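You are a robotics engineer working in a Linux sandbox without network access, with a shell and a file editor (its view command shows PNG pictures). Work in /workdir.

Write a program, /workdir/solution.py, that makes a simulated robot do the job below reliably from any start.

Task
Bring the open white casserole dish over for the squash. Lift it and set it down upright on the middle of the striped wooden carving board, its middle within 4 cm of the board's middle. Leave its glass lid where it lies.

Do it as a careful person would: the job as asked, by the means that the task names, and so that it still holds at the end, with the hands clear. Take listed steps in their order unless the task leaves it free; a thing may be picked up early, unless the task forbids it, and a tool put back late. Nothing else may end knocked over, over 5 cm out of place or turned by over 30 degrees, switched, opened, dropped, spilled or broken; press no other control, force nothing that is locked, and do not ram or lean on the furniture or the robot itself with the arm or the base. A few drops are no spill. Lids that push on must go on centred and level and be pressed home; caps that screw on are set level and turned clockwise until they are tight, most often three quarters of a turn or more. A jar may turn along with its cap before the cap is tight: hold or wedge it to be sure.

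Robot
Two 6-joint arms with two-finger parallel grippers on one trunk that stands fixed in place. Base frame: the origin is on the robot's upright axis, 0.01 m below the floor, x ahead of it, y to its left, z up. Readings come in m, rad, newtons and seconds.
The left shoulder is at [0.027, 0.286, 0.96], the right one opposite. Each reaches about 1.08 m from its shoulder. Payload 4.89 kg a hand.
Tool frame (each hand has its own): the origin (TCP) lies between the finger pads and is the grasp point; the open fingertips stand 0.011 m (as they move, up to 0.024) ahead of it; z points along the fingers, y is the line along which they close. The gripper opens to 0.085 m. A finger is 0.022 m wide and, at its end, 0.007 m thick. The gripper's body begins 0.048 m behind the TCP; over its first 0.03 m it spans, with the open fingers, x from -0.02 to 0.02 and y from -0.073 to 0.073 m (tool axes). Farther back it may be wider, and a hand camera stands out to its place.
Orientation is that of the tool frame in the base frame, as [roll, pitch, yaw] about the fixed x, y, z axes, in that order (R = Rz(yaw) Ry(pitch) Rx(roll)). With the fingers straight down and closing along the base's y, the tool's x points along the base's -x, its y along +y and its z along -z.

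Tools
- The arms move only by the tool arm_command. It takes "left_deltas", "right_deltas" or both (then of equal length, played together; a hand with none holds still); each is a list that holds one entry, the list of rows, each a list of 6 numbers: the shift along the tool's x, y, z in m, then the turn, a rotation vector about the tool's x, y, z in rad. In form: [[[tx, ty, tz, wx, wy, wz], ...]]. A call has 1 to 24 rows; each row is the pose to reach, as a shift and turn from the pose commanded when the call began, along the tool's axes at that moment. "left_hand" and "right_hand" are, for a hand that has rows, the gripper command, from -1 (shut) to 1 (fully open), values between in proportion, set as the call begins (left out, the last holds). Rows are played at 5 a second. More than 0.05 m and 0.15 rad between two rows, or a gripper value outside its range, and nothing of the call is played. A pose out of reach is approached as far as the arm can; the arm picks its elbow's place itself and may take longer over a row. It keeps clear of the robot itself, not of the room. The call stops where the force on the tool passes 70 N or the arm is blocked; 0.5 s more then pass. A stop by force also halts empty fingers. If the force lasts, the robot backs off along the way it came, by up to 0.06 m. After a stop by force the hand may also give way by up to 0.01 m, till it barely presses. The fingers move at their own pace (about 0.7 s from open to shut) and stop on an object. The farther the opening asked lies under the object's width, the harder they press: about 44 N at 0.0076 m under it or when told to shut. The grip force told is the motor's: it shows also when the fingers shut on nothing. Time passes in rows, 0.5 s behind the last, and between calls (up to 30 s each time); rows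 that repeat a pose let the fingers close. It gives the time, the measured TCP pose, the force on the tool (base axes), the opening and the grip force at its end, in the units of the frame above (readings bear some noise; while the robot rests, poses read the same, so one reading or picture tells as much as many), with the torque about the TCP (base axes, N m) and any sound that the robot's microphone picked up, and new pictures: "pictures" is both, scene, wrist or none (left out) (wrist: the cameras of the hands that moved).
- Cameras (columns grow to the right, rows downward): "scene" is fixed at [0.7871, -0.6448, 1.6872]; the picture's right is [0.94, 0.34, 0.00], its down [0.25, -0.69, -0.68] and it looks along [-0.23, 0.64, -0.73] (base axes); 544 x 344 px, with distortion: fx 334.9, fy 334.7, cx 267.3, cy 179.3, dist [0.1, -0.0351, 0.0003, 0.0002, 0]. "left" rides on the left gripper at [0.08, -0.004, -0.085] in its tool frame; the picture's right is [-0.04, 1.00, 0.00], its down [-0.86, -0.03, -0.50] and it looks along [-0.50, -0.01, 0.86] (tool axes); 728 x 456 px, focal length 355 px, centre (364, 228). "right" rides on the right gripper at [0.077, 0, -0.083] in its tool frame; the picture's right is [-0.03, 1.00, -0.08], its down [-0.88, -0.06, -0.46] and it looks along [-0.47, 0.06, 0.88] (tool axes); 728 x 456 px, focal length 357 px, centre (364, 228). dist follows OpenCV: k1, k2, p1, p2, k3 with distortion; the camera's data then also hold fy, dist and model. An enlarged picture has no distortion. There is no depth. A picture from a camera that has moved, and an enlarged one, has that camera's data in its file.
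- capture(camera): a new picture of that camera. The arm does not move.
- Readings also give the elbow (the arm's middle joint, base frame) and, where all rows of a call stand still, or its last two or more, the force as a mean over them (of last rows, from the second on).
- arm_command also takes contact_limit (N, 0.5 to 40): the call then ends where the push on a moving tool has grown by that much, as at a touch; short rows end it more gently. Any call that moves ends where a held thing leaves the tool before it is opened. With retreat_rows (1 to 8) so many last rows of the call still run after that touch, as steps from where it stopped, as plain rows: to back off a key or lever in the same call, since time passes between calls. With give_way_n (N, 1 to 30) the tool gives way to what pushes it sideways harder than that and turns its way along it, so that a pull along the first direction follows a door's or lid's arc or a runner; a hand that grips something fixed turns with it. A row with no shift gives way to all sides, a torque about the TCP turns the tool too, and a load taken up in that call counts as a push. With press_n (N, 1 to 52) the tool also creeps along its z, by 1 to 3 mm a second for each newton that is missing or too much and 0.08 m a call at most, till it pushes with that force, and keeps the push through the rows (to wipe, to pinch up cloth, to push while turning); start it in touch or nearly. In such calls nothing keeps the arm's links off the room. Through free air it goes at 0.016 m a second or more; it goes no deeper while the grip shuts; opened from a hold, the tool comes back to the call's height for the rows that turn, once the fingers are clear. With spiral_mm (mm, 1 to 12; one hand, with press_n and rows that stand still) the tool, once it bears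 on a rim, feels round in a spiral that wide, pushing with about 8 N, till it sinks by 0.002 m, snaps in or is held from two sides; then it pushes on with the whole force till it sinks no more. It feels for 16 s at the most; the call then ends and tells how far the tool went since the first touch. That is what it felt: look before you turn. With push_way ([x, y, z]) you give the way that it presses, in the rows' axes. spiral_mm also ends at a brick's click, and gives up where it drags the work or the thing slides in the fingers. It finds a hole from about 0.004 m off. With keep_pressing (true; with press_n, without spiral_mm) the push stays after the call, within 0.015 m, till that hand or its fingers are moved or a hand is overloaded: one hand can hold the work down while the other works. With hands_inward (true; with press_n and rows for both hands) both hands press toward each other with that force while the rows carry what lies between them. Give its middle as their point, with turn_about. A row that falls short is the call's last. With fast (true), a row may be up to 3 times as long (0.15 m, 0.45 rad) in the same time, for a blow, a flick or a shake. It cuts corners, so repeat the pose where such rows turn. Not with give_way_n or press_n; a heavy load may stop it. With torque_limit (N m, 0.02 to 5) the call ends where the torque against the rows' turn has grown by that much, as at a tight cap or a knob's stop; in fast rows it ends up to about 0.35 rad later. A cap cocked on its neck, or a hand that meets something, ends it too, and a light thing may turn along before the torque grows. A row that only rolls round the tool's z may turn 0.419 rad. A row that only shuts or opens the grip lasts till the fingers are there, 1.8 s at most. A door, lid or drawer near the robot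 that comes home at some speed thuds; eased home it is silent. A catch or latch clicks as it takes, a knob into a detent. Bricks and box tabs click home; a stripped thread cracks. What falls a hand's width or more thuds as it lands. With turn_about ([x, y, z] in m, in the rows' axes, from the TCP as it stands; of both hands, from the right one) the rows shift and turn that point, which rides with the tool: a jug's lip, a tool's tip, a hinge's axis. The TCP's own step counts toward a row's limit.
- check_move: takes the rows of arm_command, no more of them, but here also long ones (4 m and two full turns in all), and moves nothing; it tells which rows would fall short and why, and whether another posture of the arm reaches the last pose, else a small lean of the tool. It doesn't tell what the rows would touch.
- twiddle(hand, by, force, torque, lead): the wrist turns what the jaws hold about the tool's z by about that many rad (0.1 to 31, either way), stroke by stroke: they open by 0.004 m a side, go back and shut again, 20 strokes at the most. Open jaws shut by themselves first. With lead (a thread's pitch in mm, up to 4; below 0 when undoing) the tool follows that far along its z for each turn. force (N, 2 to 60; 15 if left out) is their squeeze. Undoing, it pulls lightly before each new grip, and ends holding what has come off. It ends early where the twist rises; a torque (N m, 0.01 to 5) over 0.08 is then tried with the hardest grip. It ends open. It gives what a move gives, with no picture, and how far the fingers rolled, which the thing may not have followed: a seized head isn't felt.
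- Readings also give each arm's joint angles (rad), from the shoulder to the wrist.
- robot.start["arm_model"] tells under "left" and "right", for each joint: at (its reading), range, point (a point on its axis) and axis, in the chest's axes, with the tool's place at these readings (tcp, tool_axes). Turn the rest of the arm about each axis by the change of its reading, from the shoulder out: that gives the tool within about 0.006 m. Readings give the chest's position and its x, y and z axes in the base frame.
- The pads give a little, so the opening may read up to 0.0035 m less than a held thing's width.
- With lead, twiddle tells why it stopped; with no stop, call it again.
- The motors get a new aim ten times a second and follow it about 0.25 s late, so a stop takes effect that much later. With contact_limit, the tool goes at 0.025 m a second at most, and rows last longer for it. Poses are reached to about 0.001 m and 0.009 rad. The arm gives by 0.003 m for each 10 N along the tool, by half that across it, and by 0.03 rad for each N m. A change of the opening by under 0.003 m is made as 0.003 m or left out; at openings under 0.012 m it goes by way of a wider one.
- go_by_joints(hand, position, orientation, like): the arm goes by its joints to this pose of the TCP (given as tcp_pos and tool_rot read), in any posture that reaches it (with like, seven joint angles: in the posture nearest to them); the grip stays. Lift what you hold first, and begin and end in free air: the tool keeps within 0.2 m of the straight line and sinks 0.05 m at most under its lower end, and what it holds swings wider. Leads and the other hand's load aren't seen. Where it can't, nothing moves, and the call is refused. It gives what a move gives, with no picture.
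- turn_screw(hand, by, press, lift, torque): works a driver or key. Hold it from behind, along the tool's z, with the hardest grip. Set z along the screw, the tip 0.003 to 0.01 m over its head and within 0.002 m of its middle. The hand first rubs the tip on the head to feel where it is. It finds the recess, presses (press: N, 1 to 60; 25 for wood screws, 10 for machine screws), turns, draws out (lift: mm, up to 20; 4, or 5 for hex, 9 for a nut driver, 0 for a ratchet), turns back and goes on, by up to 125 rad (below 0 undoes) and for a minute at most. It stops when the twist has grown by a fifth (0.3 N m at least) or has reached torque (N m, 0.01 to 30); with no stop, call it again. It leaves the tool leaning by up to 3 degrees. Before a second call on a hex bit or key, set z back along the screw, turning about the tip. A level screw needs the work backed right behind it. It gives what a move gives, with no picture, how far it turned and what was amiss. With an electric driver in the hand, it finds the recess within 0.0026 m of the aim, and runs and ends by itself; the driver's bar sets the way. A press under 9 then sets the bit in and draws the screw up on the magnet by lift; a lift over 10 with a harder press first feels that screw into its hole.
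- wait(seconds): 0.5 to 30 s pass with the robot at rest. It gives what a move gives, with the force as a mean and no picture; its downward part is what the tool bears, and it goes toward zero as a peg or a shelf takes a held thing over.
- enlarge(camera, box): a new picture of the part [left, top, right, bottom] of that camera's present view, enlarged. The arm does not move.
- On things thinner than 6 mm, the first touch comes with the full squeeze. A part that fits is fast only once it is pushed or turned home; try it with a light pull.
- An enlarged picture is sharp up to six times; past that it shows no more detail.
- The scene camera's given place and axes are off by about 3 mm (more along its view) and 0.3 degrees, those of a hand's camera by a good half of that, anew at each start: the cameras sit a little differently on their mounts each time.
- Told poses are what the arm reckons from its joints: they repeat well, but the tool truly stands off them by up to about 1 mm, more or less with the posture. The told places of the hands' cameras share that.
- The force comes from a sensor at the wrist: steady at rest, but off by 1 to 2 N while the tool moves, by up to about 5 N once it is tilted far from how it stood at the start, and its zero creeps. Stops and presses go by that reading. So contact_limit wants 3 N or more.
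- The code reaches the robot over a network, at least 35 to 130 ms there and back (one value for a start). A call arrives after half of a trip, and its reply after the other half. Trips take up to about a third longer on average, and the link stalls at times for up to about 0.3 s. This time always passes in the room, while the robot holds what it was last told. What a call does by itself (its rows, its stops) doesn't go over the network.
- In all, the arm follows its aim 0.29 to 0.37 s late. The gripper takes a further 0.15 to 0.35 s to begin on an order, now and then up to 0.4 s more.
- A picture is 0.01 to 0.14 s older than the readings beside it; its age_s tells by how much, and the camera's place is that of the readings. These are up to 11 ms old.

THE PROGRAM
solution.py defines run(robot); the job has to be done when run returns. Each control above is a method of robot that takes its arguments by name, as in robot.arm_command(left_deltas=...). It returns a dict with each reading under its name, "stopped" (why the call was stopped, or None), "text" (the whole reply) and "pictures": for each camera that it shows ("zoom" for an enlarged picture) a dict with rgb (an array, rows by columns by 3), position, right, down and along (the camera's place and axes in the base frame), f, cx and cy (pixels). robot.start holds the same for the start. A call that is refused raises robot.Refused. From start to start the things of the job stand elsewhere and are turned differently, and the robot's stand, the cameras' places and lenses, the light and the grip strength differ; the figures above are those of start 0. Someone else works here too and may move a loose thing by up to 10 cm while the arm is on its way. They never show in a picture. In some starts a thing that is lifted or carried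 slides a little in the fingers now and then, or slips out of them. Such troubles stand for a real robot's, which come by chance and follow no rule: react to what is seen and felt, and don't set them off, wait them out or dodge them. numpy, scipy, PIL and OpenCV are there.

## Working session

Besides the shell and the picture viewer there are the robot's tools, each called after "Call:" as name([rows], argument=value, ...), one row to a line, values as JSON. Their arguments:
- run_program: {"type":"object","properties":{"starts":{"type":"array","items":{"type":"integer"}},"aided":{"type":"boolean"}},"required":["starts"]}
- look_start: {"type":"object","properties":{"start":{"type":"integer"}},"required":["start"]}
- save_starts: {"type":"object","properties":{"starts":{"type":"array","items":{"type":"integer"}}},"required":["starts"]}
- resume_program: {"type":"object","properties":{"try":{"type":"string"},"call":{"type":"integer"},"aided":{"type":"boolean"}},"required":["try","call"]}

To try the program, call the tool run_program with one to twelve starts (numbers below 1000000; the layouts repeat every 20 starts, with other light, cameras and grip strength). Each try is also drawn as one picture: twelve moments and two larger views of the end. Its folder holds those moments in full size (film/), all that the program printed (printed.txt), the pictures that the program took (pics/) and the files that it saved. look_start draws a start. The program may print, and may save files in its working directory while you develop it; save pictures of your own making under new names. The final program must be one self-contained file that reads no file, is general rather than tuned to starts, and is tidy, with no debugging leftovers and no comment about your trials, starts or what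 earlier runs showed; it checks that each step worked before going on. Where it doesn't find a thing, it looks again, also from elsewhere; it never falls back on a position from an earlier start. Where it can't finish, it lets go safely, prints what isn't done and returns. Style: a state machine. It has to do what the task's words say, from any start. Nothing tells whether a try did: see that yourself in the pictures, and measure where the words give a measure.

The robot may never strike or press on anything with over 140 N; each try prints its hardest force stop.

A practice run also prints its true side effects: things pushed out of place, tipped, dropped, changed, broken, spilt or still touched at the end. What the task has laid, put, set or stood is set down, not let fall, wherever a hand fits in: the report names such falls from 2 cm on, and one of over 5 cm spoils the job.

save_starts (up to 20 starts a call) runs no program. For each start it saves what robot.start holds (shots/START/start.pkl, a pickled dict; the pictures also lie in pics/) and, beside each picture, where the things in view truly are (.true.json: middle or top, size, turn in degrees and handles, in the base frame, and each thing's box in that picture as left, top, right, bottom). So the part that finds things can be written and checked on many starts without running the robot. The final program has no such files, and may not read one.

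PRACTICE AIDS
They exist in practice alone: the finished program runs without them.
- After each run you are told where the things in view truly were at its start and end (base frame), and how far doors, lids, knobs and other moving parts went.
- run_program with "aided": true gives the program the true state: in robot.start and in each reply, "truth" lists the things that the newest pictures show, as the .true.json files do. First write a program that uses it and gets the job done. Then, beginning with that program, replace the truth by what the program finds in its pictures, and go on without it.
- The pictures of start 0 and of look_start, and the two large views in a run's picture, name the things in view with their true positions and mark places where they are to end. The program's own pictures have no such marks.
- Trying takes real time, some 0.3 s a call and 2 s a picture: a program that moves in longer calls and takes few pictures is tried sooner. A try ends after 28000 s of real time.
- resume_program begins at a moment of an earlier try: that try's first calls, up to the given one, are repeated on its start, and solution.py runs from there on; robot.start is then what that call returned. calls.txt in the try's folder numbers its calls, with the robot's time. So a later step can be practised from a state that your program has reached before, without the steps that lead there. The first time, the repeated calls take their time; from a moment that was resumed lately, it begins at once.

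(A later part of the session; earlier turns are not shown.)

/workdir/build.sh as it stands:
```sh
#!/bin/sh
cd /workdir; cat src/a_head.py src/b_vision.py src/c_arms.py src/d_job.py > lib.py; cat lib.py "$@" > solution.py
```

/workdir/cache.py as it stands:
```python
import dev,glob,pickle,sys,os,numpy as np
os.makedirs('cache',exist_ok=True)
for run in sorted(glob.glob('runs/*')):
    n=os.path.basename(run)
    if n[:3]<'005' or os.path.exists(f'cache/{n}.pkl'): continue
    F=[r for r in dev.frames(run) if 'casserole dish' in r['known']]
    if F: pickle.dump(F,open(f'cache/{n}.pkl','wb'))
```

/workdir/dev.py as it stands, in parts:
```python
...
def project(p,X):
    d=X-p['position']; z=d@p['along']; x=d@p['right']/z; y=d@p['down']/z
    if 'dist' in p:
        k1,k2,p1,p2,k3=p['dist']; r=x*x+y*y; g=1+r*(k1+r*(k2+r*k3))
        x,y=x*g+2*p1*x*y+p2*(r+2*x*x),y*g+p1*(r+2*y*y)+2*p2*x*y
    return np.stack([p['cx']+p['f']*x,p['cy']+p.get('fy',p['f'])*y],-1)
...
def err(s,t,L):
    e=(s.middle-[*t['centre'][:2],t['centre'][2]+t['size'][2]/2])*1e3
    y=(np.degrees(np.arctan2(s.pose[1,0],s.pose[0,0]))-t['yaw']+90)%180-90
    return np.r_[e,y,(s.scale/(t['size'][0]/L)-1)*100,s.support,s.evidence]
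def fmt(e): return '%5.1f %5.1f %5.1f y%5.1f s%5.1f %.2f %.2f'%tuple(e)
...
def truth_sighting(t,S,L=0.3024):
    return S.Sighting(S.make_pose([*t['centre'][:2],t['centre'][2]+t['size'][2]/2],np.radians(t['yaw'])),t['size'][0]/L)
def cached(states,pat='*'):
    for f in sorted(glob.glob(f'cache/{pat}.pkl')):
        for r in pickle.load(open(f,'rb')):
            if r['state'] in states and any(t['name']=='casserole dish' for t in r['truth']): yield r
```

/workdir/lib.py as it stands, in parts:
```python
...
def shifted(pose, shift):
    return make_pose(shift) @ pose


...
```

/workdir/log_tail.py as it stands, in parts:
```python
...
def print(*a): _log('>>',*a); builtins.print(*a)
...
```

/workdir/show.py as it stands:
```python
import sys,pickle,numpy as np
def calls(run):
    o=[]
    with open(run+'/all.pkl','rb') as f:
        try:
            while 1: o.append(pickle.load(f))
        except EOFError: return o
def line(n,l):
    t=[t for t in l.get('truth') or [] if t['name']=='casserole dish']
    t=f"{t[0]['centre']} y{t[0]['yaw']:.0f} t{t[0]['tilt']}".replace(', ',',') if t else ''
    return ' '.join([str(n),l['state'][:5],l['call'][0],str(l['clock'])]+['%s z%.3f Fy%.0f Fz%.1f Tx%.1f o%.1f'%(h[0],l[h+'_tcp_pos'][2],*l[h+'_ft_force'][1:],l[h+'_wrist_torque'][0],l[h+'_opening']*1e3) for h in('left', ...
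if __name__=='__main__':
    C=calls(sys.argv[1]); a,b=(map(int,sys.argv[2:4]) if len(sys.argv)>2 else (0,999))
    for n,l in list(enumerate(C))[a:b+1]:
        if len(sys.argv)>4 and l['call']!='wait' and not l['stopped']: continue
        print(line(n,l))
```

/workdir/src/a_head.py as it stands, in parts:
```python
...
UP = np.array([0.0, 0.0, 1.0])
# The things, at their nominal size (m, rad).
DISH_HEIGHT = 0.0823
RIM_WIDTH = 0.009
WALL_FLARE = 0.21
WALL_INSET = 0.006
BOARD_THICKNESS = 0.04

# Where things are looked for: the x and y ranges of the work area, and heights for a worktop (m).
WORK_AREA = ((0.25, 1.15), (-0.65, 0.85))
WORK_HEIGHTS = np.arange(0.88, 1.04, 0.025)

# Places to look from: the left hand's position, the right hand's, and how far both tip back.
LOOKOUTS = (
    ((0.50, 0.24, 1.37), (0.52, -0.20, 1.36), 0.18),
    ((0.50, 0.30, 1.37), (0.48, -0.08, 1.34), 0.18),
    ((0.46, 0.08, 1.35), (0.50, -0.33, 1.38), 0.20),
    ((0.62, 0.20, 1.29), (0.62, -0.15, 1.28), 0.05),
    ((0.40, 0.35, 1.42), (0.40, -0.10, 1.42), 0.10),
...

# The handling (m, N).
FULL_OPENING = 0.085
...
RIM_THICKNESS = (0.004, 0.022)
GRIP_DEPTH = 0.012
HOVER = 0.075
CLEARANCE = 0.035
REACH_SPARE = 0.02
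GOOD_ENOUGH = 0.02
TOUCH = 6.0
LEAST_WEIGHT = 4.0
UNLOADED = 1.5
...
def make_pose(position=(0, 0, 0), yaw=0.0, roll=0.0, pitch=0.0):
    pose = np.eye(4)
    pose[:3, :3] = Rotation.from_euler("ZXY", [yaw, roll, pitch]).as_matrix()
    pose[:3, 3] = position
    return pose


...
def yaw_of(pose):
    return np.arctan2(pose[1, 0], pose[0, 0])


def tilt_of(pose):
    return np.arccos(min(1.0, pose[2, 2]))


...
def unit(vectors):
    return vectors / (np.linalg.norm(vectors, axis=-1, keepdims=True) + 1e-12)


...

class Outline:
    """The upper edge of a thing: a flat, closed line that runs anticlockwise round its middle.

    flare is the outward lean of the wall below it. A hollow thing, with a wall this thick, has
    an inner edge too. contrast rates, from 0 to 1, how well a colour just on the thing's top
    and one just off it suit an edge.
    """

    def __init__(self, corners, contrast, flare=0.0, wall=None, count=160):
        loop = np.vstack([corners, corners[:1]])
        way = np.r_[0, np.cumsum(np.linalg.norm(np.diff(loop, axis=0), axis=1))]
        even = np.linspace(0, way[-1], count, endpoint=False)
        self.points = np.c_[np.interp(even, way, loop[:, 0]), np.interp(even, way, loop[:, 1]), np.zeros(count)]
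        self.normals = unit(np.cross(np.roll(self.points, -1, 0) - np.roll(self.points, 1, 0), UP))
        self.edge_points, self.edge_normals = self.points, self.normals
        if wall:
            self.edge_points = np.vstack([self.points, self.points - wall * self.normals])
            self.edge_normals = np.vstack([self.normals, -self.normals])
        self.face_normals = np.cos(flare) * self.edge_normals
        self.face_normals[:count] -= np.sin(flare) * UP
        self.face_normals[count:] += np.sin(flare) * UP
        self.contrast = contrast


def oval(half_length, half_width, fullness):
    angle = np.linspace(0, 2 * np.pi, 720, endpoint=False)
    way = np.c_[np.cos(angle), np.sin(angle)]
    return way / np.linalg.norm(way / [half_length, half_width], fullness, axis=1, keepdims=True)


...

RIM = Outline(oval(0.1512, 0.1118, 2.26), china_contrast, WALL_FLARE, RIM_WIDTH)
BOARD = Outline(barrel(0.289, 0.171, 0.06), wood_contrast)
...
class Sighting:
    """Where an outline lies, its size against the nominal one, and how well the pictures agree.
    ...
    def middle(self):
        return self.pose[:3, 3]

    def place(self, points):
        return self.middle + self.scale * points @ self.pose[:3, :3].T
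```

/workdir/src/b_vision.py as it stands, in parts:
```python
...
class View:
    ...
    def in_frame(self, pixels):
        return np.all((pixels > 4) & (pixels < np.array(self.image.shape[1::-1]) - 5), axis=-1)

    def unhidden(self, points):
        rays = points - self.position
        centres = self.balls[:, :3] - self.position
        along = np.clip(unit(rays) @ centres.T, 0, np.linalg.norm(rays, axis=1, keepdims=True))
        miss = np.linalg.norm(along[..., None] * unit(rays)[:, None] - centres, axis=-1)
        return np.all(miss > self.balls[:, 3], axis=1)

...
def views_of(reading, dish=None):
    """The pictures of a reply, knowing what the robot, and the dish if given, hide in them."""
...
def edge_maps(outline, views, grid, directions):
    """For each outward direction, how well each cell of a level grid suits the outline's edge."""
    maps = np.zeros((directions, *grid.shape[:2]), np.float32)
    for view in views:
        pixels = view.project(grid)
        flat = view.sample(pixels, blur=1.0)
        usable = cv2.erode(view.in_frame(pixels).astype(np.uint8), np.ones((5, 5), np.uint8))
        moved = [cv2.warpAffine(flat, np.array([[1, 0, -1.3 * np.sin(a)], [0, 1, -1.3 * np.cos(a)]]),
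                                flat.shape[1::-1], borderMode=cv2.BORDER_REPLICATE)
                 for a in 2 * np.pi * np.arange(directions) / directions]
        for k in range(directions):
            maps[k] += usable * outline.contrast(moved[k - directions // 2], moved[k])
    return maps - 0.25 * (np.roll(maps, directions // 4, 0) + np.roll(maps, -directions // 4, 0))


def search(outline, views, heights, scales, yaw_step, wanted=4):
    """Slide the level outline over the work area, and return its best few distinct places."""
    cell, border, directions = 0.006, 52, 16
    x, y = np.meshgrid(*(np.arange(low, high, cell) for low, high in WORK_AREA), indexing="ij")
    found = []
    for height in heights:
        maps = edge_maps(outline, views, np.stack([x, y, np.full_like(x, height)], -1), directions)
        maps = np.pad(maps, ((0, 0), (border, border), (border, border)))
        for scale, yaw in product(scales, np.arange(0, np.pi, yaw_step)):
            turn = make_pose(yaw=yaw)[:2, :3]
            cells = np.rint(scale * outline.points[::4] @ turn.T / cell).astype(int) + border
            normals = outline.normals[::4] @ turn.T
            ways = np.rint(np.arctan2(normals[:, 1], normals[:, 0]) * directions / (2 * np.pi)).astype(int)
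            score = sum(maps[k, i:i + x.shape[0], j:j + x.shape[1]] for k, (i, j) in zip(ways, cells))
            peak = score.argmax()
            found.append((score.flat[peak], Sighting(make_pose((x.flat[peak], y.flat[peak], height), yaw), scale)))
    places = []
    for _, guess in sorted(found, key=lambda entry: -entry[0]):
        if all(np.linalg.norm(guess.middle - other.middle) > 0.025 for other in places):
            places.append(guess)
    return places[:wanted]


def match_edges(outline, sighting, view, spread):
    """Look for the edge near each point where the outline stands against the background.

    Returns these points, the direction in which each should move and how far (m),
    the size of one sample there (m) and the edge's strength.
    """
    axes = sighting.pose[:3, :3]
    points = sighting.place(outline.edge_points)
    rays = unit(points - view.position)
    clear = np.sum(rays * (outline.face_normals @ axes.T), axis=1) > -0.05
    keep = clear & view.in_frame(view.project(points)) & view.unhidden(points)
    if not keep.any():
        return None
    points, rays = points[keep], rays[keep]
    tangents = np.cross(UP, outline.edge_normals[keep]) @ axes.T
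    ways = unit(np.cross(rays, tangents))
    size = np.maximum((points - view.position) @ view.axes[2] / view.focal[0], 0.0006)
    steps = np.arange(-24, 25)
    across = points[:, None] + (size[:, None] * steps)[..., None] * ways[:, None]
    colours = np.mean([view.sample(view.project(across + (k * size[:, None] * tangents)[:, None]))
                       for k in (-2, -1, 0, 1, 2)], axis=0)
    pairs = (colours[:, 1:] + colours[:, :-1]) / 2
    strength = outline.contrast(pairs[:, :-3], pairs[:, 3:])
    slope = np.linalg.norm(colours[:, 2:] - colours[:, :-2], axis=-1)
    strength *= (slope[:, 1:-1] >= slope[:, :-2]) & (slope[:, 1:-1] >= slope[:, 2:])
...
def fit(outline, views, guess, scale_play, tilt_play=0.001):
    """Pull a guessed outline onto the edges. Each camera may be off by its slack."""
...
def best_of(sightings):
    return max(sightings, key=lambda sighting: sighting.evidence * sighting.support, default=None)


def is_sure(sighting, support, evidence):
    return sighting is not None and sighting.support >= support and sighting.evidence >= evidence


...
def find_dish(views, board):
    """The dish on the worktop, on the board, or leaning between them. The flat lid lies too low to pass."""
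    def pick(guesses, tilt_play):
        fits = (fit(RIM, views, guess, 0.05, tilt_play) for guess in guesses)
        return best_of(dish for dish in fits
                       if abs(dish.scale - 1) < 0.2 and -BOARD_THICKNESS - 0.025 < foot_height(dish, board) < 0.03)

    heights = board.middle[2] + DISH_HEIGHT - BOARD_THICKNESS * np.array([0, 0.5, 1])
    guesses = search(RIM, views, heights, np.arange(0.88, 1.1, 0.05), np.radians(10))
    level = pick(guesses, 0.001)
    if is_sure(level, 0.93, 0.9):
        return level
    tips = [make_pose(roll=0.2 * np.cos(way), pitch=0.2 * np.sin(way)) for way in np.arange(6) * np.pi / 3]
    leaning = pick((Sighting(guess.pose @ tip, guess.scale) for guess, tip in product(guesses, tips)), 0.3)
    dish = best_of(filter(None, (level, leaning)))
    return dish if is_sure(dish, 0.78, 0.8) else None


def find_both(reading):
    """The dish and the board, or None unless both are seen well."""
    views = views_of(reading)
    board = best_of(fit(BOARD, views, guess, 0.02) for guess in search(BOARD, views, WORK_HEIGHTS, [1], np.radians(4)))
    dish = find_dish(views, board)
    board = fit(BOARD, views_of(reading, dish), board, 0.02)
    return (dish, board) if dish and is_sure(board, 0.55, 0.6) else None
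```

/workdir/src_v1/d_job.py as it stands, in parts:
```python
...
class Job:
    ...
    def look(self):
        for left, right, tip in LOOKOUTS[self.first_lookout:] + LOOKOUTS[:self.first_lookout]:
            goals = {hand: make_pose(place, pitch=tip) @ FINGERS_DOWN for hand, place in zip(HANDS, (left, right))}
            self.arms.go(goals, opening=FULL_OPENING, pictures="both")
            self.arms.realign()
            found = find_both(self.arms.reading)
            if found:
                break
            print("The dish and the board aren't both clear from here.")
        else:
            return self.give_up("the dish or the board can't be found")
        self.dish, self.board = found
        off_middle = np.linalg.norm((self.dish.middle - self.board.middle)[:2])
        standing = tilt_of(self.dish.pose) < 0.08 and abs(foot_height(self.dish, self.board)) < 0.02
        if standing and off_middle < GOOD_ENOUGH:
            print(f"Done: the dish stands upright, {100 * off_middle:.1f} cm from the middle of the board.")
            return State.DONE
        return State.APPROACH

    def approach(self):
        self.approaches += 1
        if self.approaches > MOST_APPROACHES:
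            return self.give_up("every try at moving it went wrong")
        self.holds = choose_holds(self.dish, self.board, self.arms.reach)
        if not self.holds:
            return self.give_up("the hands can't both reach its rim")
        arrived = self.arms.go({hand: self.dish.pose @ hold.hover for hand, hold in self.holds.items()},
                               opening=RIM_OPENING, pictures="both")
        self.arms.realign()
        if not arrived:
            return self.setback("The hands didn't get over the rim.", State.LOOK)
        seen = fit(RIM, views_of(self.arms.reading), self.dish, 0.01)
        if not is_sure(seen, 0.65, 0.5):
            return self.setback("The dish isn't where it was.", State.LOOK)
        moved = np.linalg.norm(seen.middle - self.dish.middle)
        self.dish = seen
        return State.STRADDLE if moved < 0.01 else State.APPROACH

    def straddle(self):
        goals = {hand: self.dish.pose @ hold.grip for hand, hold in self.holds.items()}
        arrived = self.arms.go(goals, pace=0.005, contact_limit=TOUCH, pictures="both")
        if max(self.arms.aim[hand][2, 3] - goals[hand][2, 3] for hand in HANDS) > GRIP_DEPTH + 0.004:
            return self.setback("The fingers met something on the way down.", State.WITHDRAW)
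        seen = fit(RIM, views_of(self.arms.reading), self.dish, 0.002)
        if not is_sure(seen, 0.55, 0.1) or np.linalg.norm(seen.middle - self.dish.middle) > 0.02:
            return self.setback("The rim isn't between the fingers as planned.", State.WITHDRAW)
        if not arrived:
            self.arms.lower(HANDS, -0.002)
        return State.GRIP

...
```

```bash
cd /workdir && python - <<'E'
p='src/a_head.py'; s=open(p).read()
old=s[s.index('class Outline:'):s.index('def oval(')]
new='''class Outline:
    """The upper edge of a thing: a flat, closed line that runs anticlockwise round its middle.

    contrast rates, from 0 to 1, how well a colour just on the thing and one just off it suit
    this edge. A rim is a bead of some radius round the line, on a wall with an outward flare.
    It shows an edge on its inner side as well as on its outer.
    """

    def __init__(self, corners, contrast, bead=0.0, flare=0.0, count=160):
        loop = np.vstack([corners, corners[:1]])
        way = np.r_[0, np.cumsum(np.linalg.norm(np.diff(loop, axis=0), axis=1))]
        even = np.linspace(0, way[-1], count, endpoint=False)
        self.points = np.c_[np.interp(even, way, loop[:, 0]), np.interp(even, way, loop[:, 1]), np.zeros(count)]
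        self.normals = unit(np.cross(np.roll(self.points, -1, 0) - np.roll(self.points, 1, 0), UP))
        self.wall_normals = np.cos(flare) * self.normals - np.sin(flare) * UP
        self.sides = (1, -1) if bead else (1,)
        self.contrast, self.bead = contrast, bead


'''
s=s.replace(old,new)
s=s.replace('RIM = Outline(oval(0.1512, 0.1118, 2.26), china_contrast, WALL_FLARE, RIM_WIDTH)','RIM = Outline(oval(0.1455, 0.107, 2.26), china_contrast, RIM_BEAD, WALL_FLARE)')
s=s.replace('RIM_WIDTH = 0.009\n','RIM_BEAD = 0.005\n')
open(p,'w').write(s)
p='src/b_vision.py'; s=open(p).read()
old=s[s.index("    points = sighting.place(outline.edge_points)"):s.index("    size = np.maximum(")]
new='''    points = np.vstack([sighting.place(outline.points)] * len(outline.sides))
    normals, walls = (np.vstack([side * vectors for side in outline.sides]) @ axes.T
                      for vectors in (outline.normals, outline.wall_normals))
    rays = unit(points - view.position)
    keep = (np.sum(rays * walls, axis=1) > -0.05) & view.in_frame(view.project(points))
    keep[keep] = view.unhidden(points[keep])
    if not keep.any():
        return None
    tangents = np.cross(axes[:, 2], normals[keep])
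    ways = unit(np.cross(rays[keep], tangents))
    points = points[keep] + outline.bead * sighting.scale * ways
'''
s=s.replace(old,new)
open(p,'w').write(s)
s=open('dev.py').read()
s=s.replace("t['centre'][2]+t['size'][2]/2])*1e3","t['centre'][2]+t['size'][2]/2-(0.005 if L<0.4 else 0)])*1e3").replace("t['centre'][2]+t['size'][2]/2],np.radians","t['centre'][2]+t['size'][2]/2-(0.005 if L<0.4 else 0)],np.radians")
open('dev.py','w').write(s)
E
./build.sh log_tail.py
cat > t.py <<'E'
import lib as S, dev, numpy as np, cv2
R=[r for r in dev.cached(['approach','look']) if r['known']['casserole dish']['tilt']==0]
R=[(r,S.views_of(r)) for r in R]
a,b,n,bead=0.1455,0.107,2.26,0.005
for it in range(4):
    O=S.Outline(S.oval(a,b,n),S.china_contrast,bead,0.21)
    A=[];y=[];E={}; TH=[]
    for r,views in R:
        t=r['known']['casserole dish']
        d=S.fit(O,views,dev.truth_sighting(t,S),0.0005)
        E.setdefault(r['state'],[]).append(dev.err(d,t,0.3024))
        for v,c in zip(views,r['pictures']):
            if c=='scene': continue
            e=S.fit(O,[v],d,0.0001) if False else d
            m=S.match_edges(O,e,v,0.004)
            if m is None: continue
            P,W,o,size,k=m
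            L=(P-O.bead*e.scale*W-e.middle)@e.pose[:3,:3]/e.scale; i=np.linalg.norm(L[:,None]-O.points,axis=-1).argmin(1)
            N=O.normals[i]; w=np.sum(W@e.pose[:3,:3]*N,1); th=np.arctan2(L[:,1]/b,L[:,0]/a)
            ok=(k>0.35)&(abs(o)<0.004)
            rows=np.c_[w*N[:,0]*L[:,0]/a,w*N[:,1]*L[:,1]/b,w*np.sin(2*th)**2*0.13*np.log(2)/n**2,np.ones(len(w)),np.cos(2*th),np.cos(2*th)*W[:,2],w*np.sin(2*th)][ok]
            if ok.sum()<20: continue
            Wk=np.vstack([W[ok],np.eye(3)*1.0]); X=np.vstack([np.c_[rows,o[ok]],np.zeros((3,rows.shape[1]+1))])
            X=X-Wk@np.linalg.lstsq(Wk,X,rcond=None)[0]
            A.append(X[:,:-1]); y.append(X[:,-1])
    A=np.vstack(A);y=np.hstack(y)
    c=np.linalg.lstsq(A[:,:4],y,rcond=None)[0]; c2=np.linalg.lstsq(A,y,rcond=None)[0]
    print(a,b,n,bead,'rms',y.std().round(5),(y-A@c2).std().round(5),np.round(c2*1e3,2))
    for k in E: print('  ',k,dev.fmt(np.mean(E[k],0)),'|',dev.fmt(np.std(E[k],0)),'| min',np.min(E[k],0)[-2:].round(2))
    a,b,n,bead=np.round(np.array([a,b,n,bead])+c,4)
E
time python t.py
```

```text
0.1455 0.107 2.26 0.005 rms 0.00077 0.00063 [-0.85  0.22 -5.11  0.82  0.09  0.06 -0.01]
   look  -2.1   0.0   6.0 y -0.0 s  0.0 0.93 2.34 |   1.3   2.2   2.1 y  0.4 s  0.0 0.05 0.28 | min [0.77 1.71]
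   approach   1.2  -0.3   2.7 y  0.1 s  0.0 0.92 1.76 |   2.8   0.8   1.1 y  0.5 s  0.0 0.04 0.28 | min [0.8  1.16]
0.1448 0.1072 2.2549 0.0058 rms 0.00061 0.0006 [ 0.05  0.27  0.1   0.21  0.12 -0.04 -0.01]
   look  -1.9  -0.0   4.2 y -0.0 s  0.0 0.95 2.38 |   1.3   2.0   1.8 y  0.4 s  0.0 0.04 0.26 | min [0.81 1.79]
   approach   0.5  -0.4   1.9 y  0.2 s  0.0 0.93 1.77 |   2.5   0.8   1.2 y  0.5 s  0.0 0.03 0.28 | min [0.81 1.17]
0.145 0.1074 2.2553 0.006 rms 0.00061 0.0006 [ 0.14  0.27  0.59  0.05  0.15 -0.12 -0.02]
   look  -1.5  -0.2   3.0 y -0.1 s  0.0 0.95 2.38 |   1.3   1.9   1.8 y  0.4 s  0.0 0.04 0.26 | min [0.82 1.78]
   approach   0.5  -0.4   1.4 y  0.3 s  0.0 0.93 1.78 |   2.5   0.8   1.3 y  0.5 s  0.0 0.03 0.27 | min [0.82 1.16]
0.1453 0.1076 2.2563 0.006 rms 0.00061 0.00061 [ 0.08  0.22 -1.54  0.07  0.14 -0.19 -0.04]
   look  -1.2  -0.3   2.4 y -0.1 s  0.0 0.95 2.38 |   1.2   1.8   1.8 y  0.4 s  0.0 0.04 0.26 | min [0.82 1.79]
   approach   0.6  -0.4   1.1 y  0.3 s  0.0 0.93 1.78 |   2.5   0.8   1.3 y  0.5 s  0.0 0.04 0.27 | min [0.82 1.16]
real	0m29.372s
user	0m29.127s
sys	0m0.826s
```

```bash
cd /workdir && python - <<'E'
p='src/a_head.py'; s=open(p).read()
s=s.replace('''        self.wall_normals = np.cos(flare) * self.normals - np.sin(flare) * UP
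        self.sides = (1, -1) if bead else (1,)
        self.contrast, self.bead = contrast, bead
''','''        self.sides = (1, -1) if bead else (1,)
        self.contrast, self.bead, self.flare = contrast, bead, flare

    def stands_out(self, side, normals, rays):
        """Where the outer (1) or inner (-1) edge hides the wall below it. All in the outline's axes."""
        return side * np.sum(rays * (np.cos(self.flare) * normals - np.sin(self.flare) * UP), axis=-1) > -0.05
''')
s=s.replace('oval(0.1455, 0.107, 2.26)','oval(0.1455, 0.1078, 2.26)').replace('RIM_BEAD = 0.005','RIM_BEAD = 0.006').replace('DISH_HEIGHT = 0.0823','DISH_HEIGHT = 0.0785').replace('WALL_INSET = 0.006','WALL_INSET = 0.003').replace('GRIP_DEPTH = 0.012','GRIP_DEPTH = 0.008').replace('HOVER = 0.075','HOVER = 0.079')
s=s.replace('''WORK_HEIGHTS = np.arange(0.88, 1.04, 0.025)
''','''WORK_HEIGHTS = np.arange(0.88, 1.04, 0.025)
CELL = 0.006
''').replace("the x and y ranges of the work area, and heights for a worktop (m).","the x and y ranges of the work area, heights for a worktop, the grid's step (m).")
open(p,'w').write(s)
p='src/b_vision.py'; s=open(p).read()
old=s[s.index("    points = np.vstack([sighting.place(outline.points)]"):s.index("    size = np.maximum(")]
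new='''    line = sighting.place(outline.points)
    rays = unit(line - view.position)
    visible = view.in_frame(view.project(line)) & view.unhidden(line)
    sides, kept = np.nonzero([visible & outline.stands_out(side, outline.normals, rays @ axes) for side in outline.sides])
    if not len(kept):
        return None
    tangents = np.cross(UP, outline.normals[kept]) @ axes.T
    ways = np.take(outline.sides, sides)[:, None] * unit(np.cross(rays[kept], tangents))
    points = line[kept] + outline.bead * sighting.scale * ways
'''
s=s.replace(old,new)
old=s[s.index("        moved = [cv2.warpAffine"):s.index("    return maps - 0.25")]
new='''        rays = unit(grid - view.position)
        for k, side in product(range(directions), outline.sides):
            normal = make_pose(yaw=2 * np.pi * k / directions)[:3, 0]
            on, off = (cv2.warpAffine(flat, np.c_[np.eye(2), -side * (outline.bead + gap) / CELL * normal[1::-1]],
                                      flat.shape[1::-1], borderMode=cv2.BORDER_REPLICATE) for gap in (-0.007, 0.007))
            maps[k] += usable * outline.stands_out(side, normal, rays) * outline.contrast(on, off)
'''
s=s.replace(old,new)
s=s.replace("cell, border, directions = 0.006, 52, 16","border, directions = 52, 16").replace("high, cell)","high, CELL)").replace("turn.T / cell","turn.T / CELL")
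open(p,'w').write(s)
s=open('dev.py').read().replace('0.005 if L','0.0038 if L'); open('dev.py','w').write(s)
E
./build.sh log_tail.py
cat > evalv.py <<'E'
import lib as S, dev, numpy as np, cv2, sys, time
from multiprocessing import Pool
cv2.setNumThreads(1)
def one(r):
    t=r['known']['casserole dish']; fits=[]
    f0=S.fit
    def f(o,*a,**k):
        s=f0(o,*a,**k)
        if o is S.RIM: fits.append(s)
        return s
    S.fit=f; t0=time.process_time(); res=S.find_both(r); dt=time.process_time()-t0; S.fit=f0
    E=[dev.err(s,t,0.3024) for s in fits]
    wrong=[e for e in E if np.abs(e[:2]).max()>15 or abs(e[4])>5 or abs(e[3])>5]
    w=max(wrong,key=lambda e:e[5]*e[6]) if wrong else np.zeros(7)
    if not res: return r['name'],None,None,w,dt,0
    return r['name'],dev.err(res[0],t,0.3024),dev.err(res[1],r['known']['carving board'],0.578),w,dt,np.degrees(S.tilt_of(res[0].pose))-t['tilt']
if __name__=='__main__':
    with Pool(2) as p: O=list(p.imap(one,dev.cached(sys.argv[1].split(','),*sys.argv[2:])))
    for n,d,b,w,dt,tl in O:
        if d is None: print(n[5:],'NONE',dev.fmt(w))
        elif np.abs(d[:2]).max()>7 or abs(d[2])>9 or abs(d[4])>2.5 or d[5]<0.84 or np.abs(b[:2]).max()>8 or abs(tl)>1 or w[5]>0.72: print(n[5:],dev.fmt(d),'t%.0f'%tl,'|',dev.fmt(b),'| wrong',w[5:].round(2))
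    G=[o for o in O if o[1] is not None]; print(len(G),'of',len(O),'time',np.mean([o[4] for o in O]).round(1))
    for k in (1,2):
        E=np.array([o[k] for o in G]); print('mean',dev.fmt(E.mean(0)),'| sd',dev.fmt(E.std(0)),'| max',np.abs(E).max(0)[:5].round(1),'min',E.min(0)[5:].round(2))
    print('wrong max',np.max([o[3][5:] for o in O],0))
E
export OMP_NUM_THREADS=1 OPENBLAS_NUM_THREADS=1; time python evalv.py look
```

```text
005_start11/r034.pkl  -0.4  -1.1  -6.6 y -2.4 s  1.5 0.88 2.27 t4 |   0.3   3.1  -6.5 y  0.2 s -0.6 0.93 1.08 | wrong [0.63 1.69]
005_start14/r018.pkl   3.6  -2.4  -7.8 y -0.9 s  3.1 0.92 2.57 t3 |   2.9   0.3  -8.3 y  0.2 s -0.2 0.93 1.62 | wrong [0.66 1.91]
005_start18/r004.pkl   1.3  -0.3  -3.2 y -0.9 s  0.7 0.92 1.83 t0 |   2.1  -0.0  -4.0 y  0.0 s -0.7 1.00 1.43 | wrong [0.72 1.53]
005_start18/r025.pkl   2.0  -0.6  -1.8 y -0.1 s  1.2 0.94 2.09 t2 |   1.9  -0.6  -5.1 y -0.1 s -0.4 0.98 1.48 | wrong [0.71 1.66]
005_start19/r001.pkl  -1.0   0.6   2.9 y -0.8 s  0.3 0.94 2.23 t1 |  -0.2  -1.2  -1.4 y  0.3 s -0.8 1.00 1.12 | wrong [0.55 1.24]
005_start20/r005.pkl   1.4  -0.4  -2.7 y -0.1 s  1.2 0.92 2.11 t0 |   0.2  -0.6  -6.0 y  0.1 s -1.0 0.84 0.99 | wrong [0.72 1.66]
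006_start15/r022.pkl   2.3  -2.5  -9.4 y  0.7 s  1.7 0.97 2.32 t0 |   0.1  -1.2 -10.0 y -0.4 s -0.5 0.93 1.34 | wrong [0.4  1.04]
006_start21/r024.pkl  -1.4  -3.8  -4.6 y -1.4 s  1.2 0.93 2.66 t4 |  -1.6  -1.2  -4.5 y  0.4 s -0.9 0.97 1.62 | wrong [0.79 2.25]
006_start23/r022.pkl   2.6  -3.6  -8.2 y  0.4 s  1.5 0.92 2.38 t1 |   2.7  -1.3  -6.4 y -0.5 s -0.8 0.92 1.28 | wrong [0.62 1.74]
006_start25/r001.pkl   1.8   1.3  -1.2 y  1.3 s  1.6 0.94 2.62 t1 |   1.1  -0.4  -4.2 y  0.2 s -0.6 0.97 1.24 | wrong [0.7  1.94]
006_start27/r022.pkl   1.0  -3.2  -2.7 y -1.2 s  2.2 0.84 2.56 t3 |  -0.5  -0.5  -1.9 y  0.0 s -0.9 0.94 1.27 | wrong [0.63 1.96]
44 of 44 time 2.7
mean  -0.1  -0.8  -1.8 y -0.3 s  0.7 0.95 2.39 | sd   1.9   1.5   3.2 y  0.7 s  0.9 0.03 0.24 | max [4.8 4.2 9.4 2.4 3.1] min [0.84 1.79]
mean  -0.2  -1.0  -4.7 y -0.0 s -0.9 0.94 1.32 | sd   1.9   1.4   3.7 y  0.3 s  0.6 0.05 0.22 | max [ 4.9  4.3 11.5  0.6  2.5] min [0.83 0.85]
wrong max [0.78947368 2.25      ]
real	0m59.920s
user	1m58.136s
sys	0m0.484s
```

```bash
cd /workdir && python - <<'E'
p='src/b_vision.py'; s=open(p).read()
old=s[s.index("    if is_sure(level, 0.93, 0.9):"):s.index("def find_both")]
new='''    if is_sure(level, 0.88, 1.4):
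        return level
    tips = [make_pose(roll=0.2 * np.cos(way), pitch=0.2 * np.sin(way)) for way in np.arange(6) * np.pi / 3]
    leaning = pick((Sighting(guess.pose @ tip, guess.scale) for guess, tip in product(guesses, tips)), 0.3)
    if leaning and tilt_of(leaning.pose) < LEVEL:
        leaning = pick([Sighting(make_pose(leaning.middle, yaw_of(leaning.pose)), leaning.scale)], 0.001)
    dish = best_of(filter(None, (level, leaning)))
    return dish if is_sure(dish, 0.74, 1.2) else None


'''
s=s.replace(old,new); open(p,'w').write(s)
p='src/a_head.py'; s=open(p).read()
s=s.replace("# The handling (m, N).","# The handling (m, rad, N).").replace("GOOD_ENOUGH = 0.02\n","GOOD_ENOUGH = 0.02\nLEVEL = 0.1\n"); open(p,'w').write(s)
p='src/d_job.py'; s=open(p).read()
s=s.replace("tilt_of(self.dish.pose) < 0.08","tilt_of(self.dish.pose) < LEVEL"); open(p,'w').write(s)
E
./build.sh log_tail.py; export OMP_NUM_THREADS=1 OPENBLAS_NUM_THREADS=1;  python evalv.py look; python evalv.py start
```

```text
005_start18/r025.pkl   2.5  -0.6  -2.9 y  0.7 s  1.4 0.84 1.86 t0 |   1.9  -0.6  -5.1 y -0.1 s -0.4 0.98 1.48 | wrong [0.71 1.66]
006_start15/r022.pkl   2.3  -2.5  -9.4 y  0.7 s  1.7 0.97 2.32 t0 |   0.1  -1.2 -10.0 y -0.4 s -0.5 0.93 1.34 | wrong [0.4  1.04]
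006_start23/r022.pkl   3.3  -3.5  -9.5 y  0.5 s  1.8 0.91 2.38 t0 |   2.7  -1.3  -6.4 y -0.5 s -0.8 0.93 1.28 | wrong [0.51 1.34]
006_start27/r022.pkl  -1.3  -0.6   1.8 y -0.1 s  0.5 0.82 2.42 t0 |  -0.5  -0.5  -1.9 y  0.0 s -0.9 0.95 1.27 | wrong [0.63 1.96]
44 of 44 time 2.1
mean  -0.2  -0.5  -1.6 y -0.1 s  0.6 0.94 2.38 | sd   1.8   1.5   3.0 y  0.5 s  0.8 0.04 0.24 | max [4.8 4.2 9.5 1.  1.8] min [0.82 1.79]
mean  -0.2  -1.0  -4.7 y -0.0 s -0.9 0.94 1.32 | sd   1.9   1.4   3.7 y  0.3 s  0.6 0.05 0.22 | max [ 4.9  4.3 11.5  0.6  2.5] min [0.83 0.85]
wrong max [0.71122995 1.95625   ]
005_start20/r000.pkl   2.4   0.2  -3.2 y -0.5 s  1.4 0.99 1.81 t0 |   2.2  -1.7  -5.9 y  0.0 s -0.8 0.82 0.94 | wrong [0.76 1.43]
006_start29/r000.pkl NONE -12.4 -18.3  21.9 y  6.8 s -2.4 0.91 1.02
17 of 18 time 1.8
mean   0.3  -0.2  -1.6 y  0.0 s  0.8 0.97 1.95 | sd   1.5   1.3   1.7 y  0.4 s  0.3 0.02 0.16 | max [2.7 3.1 4.7 0.8 1.5] min [0.92 1.64]
mean   1.4  -1.1  -4.1 y -0.1 s -0.8 0.93 1.05 | sd   1.4   1.2   2.5 y  0.4 s  0.5 0.07 0.11 | max [4.8 3.1 8.6 0.9 1.7] min [0.82 0.84]
wrong max [0.91111111 1.43125   ]
```

```bash
cd /workdir && cat > evalh.py <<'E'
import lib as S, dev, numpy as np, cv2, sys
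from multiprocessing import Pool
cv2.setNumThreads(1)
D=(0.002,0.006,0.012,0.02,0.03,0.05,0.08)
def one(r):
    t=r['known']['casserole dish']; T=dev.truth_sighting(t,S); views=S.views_of(r); rng=np.random.default_rng(int(r['clock']*10)); o=[]
    mid=(np.array(r['left_tcp_pos'])+r['right_tcp_pos'])/2
    if np.linalg.norm((mid-T.middle)[:2])>(0.015 if r['state']=='straddle' else 0.055): return []
    for dist in D:
        for k in range(4):
            a=rng.uniform(0,7); g=S.Sighting(S.shifted(T.pose,[dist*np.cos(a),dist*np.sin(a),rng.normal()*0.002]),T.scale*(1+0.008*rng.normal()))
            s=S.fit(S.RIM,views,g,0.01 if r['state']=='approach' else 0.002)
            o.append(np.r_[dist,dev.err(s,t,0.3024),np.linalg.norm(s.middle-g.middle)*1e3])
    return o
if __name__=='__main__':
  for st in ('approach','straddle'):
    with Pool(2) as p: O=np.array(sum(p.imap(one,dev.cached([st],*sys.argv[1:])),[]))
    print(st)
    for dist in D:
        E=O[O[:,0]==dist,1:]; ok=np.linalg.norm(E[:,:3],axis=1)<9
        q=lambda x,p: np.percentile(x,p).round(2) if len(x) else ''
        print(dist,'right',ok.sum(),'of',len(ok),'sup',q(E[ok,5],[0,5,50]),'ev',q(E[ok,6],[0,50]),'| wrong sup',q(E[~ok,5],[50,95,100]),'moved',q(E[:,7],[0,5,50,100]))
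        if dist==D[0]: print('    ',dev.fmt(E[:,:7].mean(0)),'|',dev.fmt(E[:,:7].std(0)))
E
export OMP_NUM_THREADS=1 OPENBLAS_NUM_THREADS=1; time python evalh.py
```

```text
approach
0.002 right 104 of 108 sup [0.82 0.85 0.94] ev [1.28 1.74] | wrong sup [0.97 0.97 0.97] moved [ 0.91  1.51  3.37 14.66]
       0.6  -0.4  -0.6 y  0.3 s  0.2 0.93 1.80 |   2.6   0.8   1.4 y  0.5 s  0.5 0.04 0.25
0.006 right 104 of 108 sup [0.82 0.84 0.94] ev [1.28 1.74] | wrong sup [0.97 0.97 0.97] moved [ 4.21  4.87  6.76 17.59]
0.012 right 103 of 108 sup [0.65 0.83 0.94] ev [1.28 1.72] | wrong sup [0.98 0.98 0.98] moved [ 5.87 10.35 12.39 24.05]
0.02 right 91 of 108 sup [0.53 0.75 0.93] ev [1.03 1.71] | wrong sup [0.64 0.97 0.98] moved [ 3.2  10.48 19.77 23.51]
0.03 right 42 of 108 sup [0.47 0.65 0.93] ev [0.96 1.65] | wrong sup [0.51 0.68 0.97] moved [ 7.9   9.17 20.51 40.42]
0.05 right 7 of 108 sup [0.72 0.74 0.81] ev [1.12 1.45] | wrong sup [0.32 0.52 0.67] moved [ 2.81  7.3  17.89 50.35]
0.08 right 0 of 108 sup  ev  | wrong sup [0.22 0.35 0.45] moved [ 2.61  4.83 11.68 35.12]
straddle
0.002 right 69 of 72 sup [0.74 0.79 0.92] ev [0.78 1.08] | wrong sup [0.86 0.92 0.93] moved [ 0.69  1.4   3.58 12.27]
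       0.0  -0.5  -1.6 y  0.1 s  0.1 0.91 1.07 |   1.5   1.2   2.6 y  0.8 s  0.7 0.05 0.14
0.006 right 63 of 72 sup [0.73 0.77 0.92] ev [0.76 1.11] | wrong sup [0.89 0.93 0.94] moved [ 2.18  3.91  6.65 15.91]
0.012 right 42 of 72 sup [0.72 0.74 0.91] ev [0.77 1.06] | wrong sup [0.76 0.89 0.9 ] moved [ 1.67  4.51 11.16 24.31]
0.02 right 21 of 72 sup [0.58 0.79 0.91] ev [0.55 1.07] | wrong sup [0.71 0.82 0.86] moved [ 4.41  5.65 14.45 31.79]
0.03 right 10 of 72 sup [0.6  0.66 0.8 ] ev [0.72 1.01] | wrong sup [0.62 0.82 0.86] moved [ 3.46  7.85 17.37 36.76]
0.05 right 1 of 72 sup [0.91 0.91 0.91] ev [1.11 1.11] | wrong sup [0.4  0.67 0.8 ] moved [ 4.42  6.18 14.26 48.95]
0.08 right 0 of 72 sup  ev  | wrong sup [0.33 0.49 0.56] moved [ 3.43  4.59 11.82 42.97]
real	0m47.368s
user	1m30.669s
sys	0m0.403s
```

```bash
cd /workdir && python - <<'E'
p='src/d_job.py'; s=open(p).read()
s=s.replace("is_sure(seen, 0.65, 0.5)","is_sure(seen, 0.7, 0.8)").replace("is_sure(seen, 0.55, 0.1)","is_sure(seen, 0.6, 0.4)")
s=s.replace("> GRIP_DEPTH + 0.004:","> GRIP_DEPTH + 0.008:")
s=s.replace('''        for left, right, tip in LOOKOUTS[self.first_lookout:] + LOOKOUTS[:self.first_lookout]:
''','''        """Find both things, from one lookout after another. After repeated setbacks, begin at a different one."""
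        first = (self.first_lookout + self.approaches // 3) % len(LOOKOUTS)
        for left, right, tip in LOOKOUTS[first:] + LOOKOUTS[:first]:
''')
open(p,'w').write(s)
p='src/b_vision.py'; s=open(p).read()
s=s.replace("is_sure(dish, 0.74, 1.2)","is_sure(dish, 0.74, 1.3)").replace("is_sure(level, 0.88, 1.4)","is_sure(level, 0.88, 1.3)"); open(p,'w').write(s)
E
./build.sh log_tail.py; python -c "import solution"
```

```text
(no output)
```

Call:
run_program(starts=[29,30,31,32,33,34,49,69], aided=true)

```text
start 29: the program ran to its end; ended at 44 s after 18 calls; force stops 0; side effects: none; picture: runs/007_start29/film.png
truly, at the start (base frame, m): casserole dish middle [0.788, -0.174, 0.955], turned 14.0 degrees; carving board top [0.652, 0.293, 0.954], turned 101.0 degrees; carving board middle [0.654, 0.284, 0.934], turned 101.0 degrees; pepper jar cap middle [0.88, 0.511, 1.102], turned 4.0 degrees; salt jar lid middle [0.918, 0.322, 0.995], turned to -0.0 degrees (shut 0.0, open 125.0); salt jar clasp middle [0.94, 0.286, 1.0], turned to 0.0 degrees (shut 0.0, open 100.0); pepper jar middle [0.88, 0.511, 1.013], turned 4.0 degrees; salt jar middle [0.918, 0.322, 0.951], turned 32.0 degrees; pan cupboard first drawer middle [0.639, 0.411, 0.756], slid to 0.0 (shut 0.0, open 0.38); squash half middle [0.524, 0.669, 0.956], turned 62.0 degrees
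truly, at the end (base frame, m): casserole dish middle [0.649, 0.28, 0.995], turned 14.0 degrees; carving board top [0.652, 0.293, 0.954], turned 101.0 degrees
truly, parts that move: salt jar lid turns from 0 (shut) to 125 (open) degrees: -0 at the start, -0 to -0 on the way, -0 at the end; salt jar clasp turns from 0 (shut) to 100 (open) degrees: 0 at the start, 0 to 0 on the way, 0 at the end; pan cupboard first drawer slides from 0 (shut) to 380 (open) mm: 0 at the start, 0 to 0 on the way, 0 at the end; pan cupboard second drawer slides from 0 (shut) to 380 (open) mm: 0 at the start, 0 to 0 on the way, 0 at the end
Done: the dish stands upright, 0.4 cm from the middle of the board.

start 30: the program ran to its end; ended at 45 s after 18 calls; force stops 0; side effects: none; picture: runs/007_start30/film.png
truly, at the start (base frame, m): casserole dish middle [0.659, -0.228, 0.951], turned -16.0 degrees; carving board top [0.693, 0.249, 0.95], turned 91.0 degrees; carving board middle [0.694, 0.239, 0.93], turned 91.0 degrees; pepper jar cap middle [0.955, 0.418, 1.099], turned -29.0 degrees
truly, at the end (base frame, m): casserole dish middle [0.693, 0.242, 0.991], turned -16.0 degrees; carving board top [0.693, 0.249, 0.95], turned 91.0 degrees
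truly, parts that move: salt jar lid turns from 0 (shut) to 125 (open) degrees: -0 at the start, -0 to -0 on the way, -0 at the end; salt jar clasp turns from 0 (shut) to 100 (open) degrees: 0 at the start, 0 to 0 on the way, 0 at the end
Done: the dish stands upright, 0.3 cm from the middle of the board.

start 31: the program ran to its end; ended at 49 s after 24 calls; force stops 0; side effects: none; picture: runs/007_start31/film.png
truly, at the start (base frame, m): casserole dish middle [0.625, -0.221, 0.952], turned -10.0 degrees; carving board top [0.675, 0.24, 0.95], turned 97.0 degrees; carving board middle [0.676, 0.23, 0.93], turned 97.0 degrees
truly, at the end (base frame, m): casserole dish middle [0.677, 0.231, 0.992], turned -10.0 degrees; carving board top [0.675, 0.24, 0.95], turned 97.0 degrees
truly, parts that move: salt jar clasp turns from 0 (shut) to 100 (open) degrees: 0 at the start, 0 to 0 on the way, 0 at the end; salt jar lid turns from 0 (shut) to 125 (open) degrees: -0 at the start, -0 to -0 on the way, -0 at the end
Done: the dish stands upright, 0.1 cm from the middle of the board.

start 32: the program ran to its end; ended at 61 s after 22 calls; force stops 0; side effects: none; picture: runs/007_start32/film.png
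truly, at the start (base frame, m): casserole dish middle [0.562, -0.286, 0.953], turned 171.0 degrees; carving board top [0.675, 0.186, 0.951], turned 89.0 degrees; carving board middle [0.675, 0.176, 0.931], turned 89.0 degrees
truly, at the end (base frame, m): casserole dish middle [0.675, 0.176, 0.993], turned 171.0 degrees; carving board top [0.675, 0.186, 0.951], turned 89.0 degrees
truly, parts that move: salt jar lid turns from 0 (shut) to 125 (open) degrees: -0 at the start, -0 to -0 on the way, -0 at the end; salt jar clasp turns from 0 (shut) to 100 (open) degrees: 0 at the start, 0 to 0 on the way, 0 at the end
The fingers met something on the way down.
Done: the dish stands upright, 0.1 cm from the middle of the board.

start 33: the program ran to its end; ended at 56 s after 30 calls; force stops 0; side effects: none; picture: runs/007_start33/film.png
truly, at the start (base frame, m): casserole dish middle [0.702, -0.195, 0.948], turned -173.0 degrees; carving board top [0.591, 0.273, 0.948], turned 97.0 degrees; carving board middle [0.592, 0.263, 0.928], turned 97.0 degrees; pepper jar cap middle [0.823, 0.432, 1.096], turned -28.0 degrees; pepper jar middle [0.823, 0.432, 1.006], turned -28.0 degrees; pan cupboard second drawer middle [0.605, -0.053, 0.749], slid to 0.0 (shut 0.0, open 0.38)
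truly, at the end (base frame, m): casserole dish middle [0.593, 0.265, 0.988], turned -173.0 degrees; carving board top [0.591, 0.273, 0.948], turned 97.0 degrees; pepper jar cap middle [0.823, 0.432, 1.096], turned -28.0 degrees; carving board middle [0.592, 0.263, 0.928], turned 97.0 degrees
truly, parts that move: pan cupboard second drawer slides from 0 (shut) to 380 (open) mm: 0 at the start, 0 to 0 on the way, 0 at the end; salt jar clasp turns from 0 (shut) to 100 (open) degrees: 0 at the start, 0 to 0 on the way, 0 at the end; salt jar lid turns from 0 (shut) to 125 (open) degrees: -0 at the start, -0 to -0 on the way, -0 at the end
Done: the dish stands upright, 0.2 cm from the middle of the board.

start 34: the program ran to its end; ended at 49 s after 24 calls; force stops 0; side effects: none; picture: runs/007_start34/film.png
truly, at the start (base frame, m): casserole dish middle [0.641, -0.214, 0.955], turned -166.0 degrees; carving board top [0.585, 0.259, 0.957], turned 100.0 degrees; carving board middle [0.587, 0.249, 0.937], turned 100.0 degrees; pepper jar middle [0.836, 0.464, 1.015], turned 42.0 degrees
truly, at the end (base frame, m): casserole dish middle [0.585, 0.247, 0.995], turned -166.0 degrees; carving board top [0.585, 0.259, 0.957], turned 100.0 degrees; carving board middle [0.587, 0.249, 0.937], turned 100.0 degrees
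Done: the dish stands upright, 0.3 cm from the middle of the board.

start 49: the program ran to its end; ended at 71 s after 30 calls; force stops 0; side effects: none; picture: runs/007_start49/film.png
truly, at the start (base frame, m): casserole dish middle [0.788, -0.174, 0.955], turned 14.0 degrees; carving board top [0.652, 0.293, 0.954], turned 101.0 degrees; carving board middle [0.654, 0.284, 0.934], turned 101.0 degrees
truly, at the end (base frame, m): casserole dish middle [0.654, 0.286, 0.995], turned 14.0 degrees; carving board top [0.652, 0.293, 0.954], turned 101.0 degrees
The fingers met something on the way down.
Done: the dish stands upright, 0.3 cm from the middle of the board.

start 69: the program ran to its end; ended at 47 s after 22 calls; force stops 0; side effects: none; picture: runs/007_start69/film.png
truly, at the start (base frame, m): casserole dish middle [0.788, -0.174, 0.955], turned 14.0 degrees; carving board top [0.652, 0.293, 0.954], turned 101.0 degrees; carving board middle [0.654, 0.284, 0.934], turned 101.0 degrees
truly, at the end (base frame, m): casserole dish middle [0.653, 0.284, 0.995], turned 14.0 degrees; carving board top [0.652, 0.293, 0.954], turned 101.0 degrees
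truly, parts that move: salt jar lid turns from 0 (shut) to 125 (open) degrees: -0 at the start, -0 to -0 on the way, -0 at the end
Done: the dish stands upright, 0.1 cm from the middle of the board.
```

```bash
cd /workdir && export OMP_NUM_THREADS=1 OPENBLAS_NUM_THREADS=1; cat > summ.py <<'E'
import sys,glob,numpy as np
from show import calls
for run in sorted(glob.glob(sys.argv[1])):
    C=calls(run); o=[]
    for st in ('lift','carry','set_down'):
        L=[l for l in C if l['state']==st]
        if not L: continue
        l=L[-1]; t=l['known']['casserole dish']
        o.append('%s Fy%.0f/%.0f Fz%.1f/%.1f t%d z%.0f'%(st[:5],l['left_ft_force'][1],l['right_ft_force'][1],l['left_ft_force'][2],l['right_ft_force'][2],t['tilt'],1e3*(t['centre'][2]-C[-1]['known']['casserole dish']['centre'][2])))
    g=[l for l in C if l['state']=='grip'][-1]; t=g['known']['casserole dish']
    print(run[5:],'depth %.0f'%(1e3*(t['centre'][2]+t['size'][2]/2-g['left_tcp_pos'][2])),'|'.join(o),'maxF %.0f'%max(np.linalg.norm(l[h+'_ft_force']) for l in C for h in('left','right')))
E
python summ.py 'runs/007*'; python cache.py; python evalv.py look '007*'
```

```text
007_start29 depth 12 lift Fy9/-9 Fz-6.3/-7.0 t0 z33|carry Fy9/-9 Fz-5.6/-6.9 t1 z32|set_d Fy0/0 Fz-1.8/0.3 t0 z0 maxF 12
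007_start30 depth 15 lift Fy-3/4 Fz-7.1/-8.0 t0 z28|carry Fy-4/3 Fz-7.8/-6.5 t0 z30|set_d Fy-4/4 Fz-1.2/-0.4 t0 z0 maxF 9
007_start31 depth 14 lift Fy-2/2 Fz-6.8/-7.3 t1 z29|carry Fy-2/2 Fz-6.7/-7.0 t0 z28|set_d Fy-4/3 Fz0.9/2.4 t0 z0 maxF 12
007_start32 depth 12 lift Fy-5/4 Fz-6.8/-8.6 t0 z34|carry Fy-7/6 Fz-7.3/-7.3 t0 z33|set_d Fy-6/6 Fz-0.6/0.8 t0 z0 maxF 11
007_start33 depth 13 lift Fy2/-2 Fz-9.7/-3.9 t3 z23|carry Fy3/-5 Fz-9.9/-3.5 t2 z24|set_d Fy2/-4 Fz-1.5/0.8 t0 z0 maxF 11
007_start34 depth 12 lift Fy1/-1 Fz-7.2/-4.9 t0 z33|carry Fy3/-4 Fz-6.8/-4.5 t0 z33|set_d Fy0/-1 Fz-1.3/0.7 t0 z0 maxF 8
007_start49 depth 13 lift Fy3/-4 Fz-5.1/-7.5 t0 z33|carry Fy5/-5 Fz-5.1/-7.1 t1 z34|set_d Fy4/-5 Fz1.5/1.0 t0 z0 maxF 9
007_start69 depth 17 lift Fy-4/4 Fz-5.0/-8.8 t1 z30|carry Fy-5/5 Fz-5.1/-7.6 t0 z30|set_d Fy-5/3 Fz-3.4/-1.7 t0 z0 maxF 10
007_start32/r001.pkl  -1.5   0.8   2.6 y -0.2 s  0.4 0.83 1.68 t0 |   0.5  -0.7  -0.8 y -0.7 s -1.7 0.98 1.23 | wrong [0.57 1.42]
007_start32/r005.pkl   5.5   0.1  -9.9 y  1.1 s  3.1 0.88 2.06 t0 |   0.7  -0.6  -0.4 y -0.7 s -1.7 0.96 1.21 | wrong [0.53 1.24]
18 of 18 time 2.0
mean   0.1  -0.2  -2.6 y  0.3 s  0.9 0.94 2.34 | sd   2.2   2.0   3.8 y  0.4 s  1.0 0.05 0.31 | max [5.5 4.3 9.9 1.1 3.1] min [0.83 1.68]
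mean  -0.4  -0.2  -3.7 y  0.0 s -1.0 0.95 1.26 | sd   1.7   1.8   4.1 y  0.4 s  0.6 0.03 0.18 | max [ 4.9  4.3 10.7  0.7  2.4] min [0.89 0.91]
wrong max [0.61607143 1.775     ]
```

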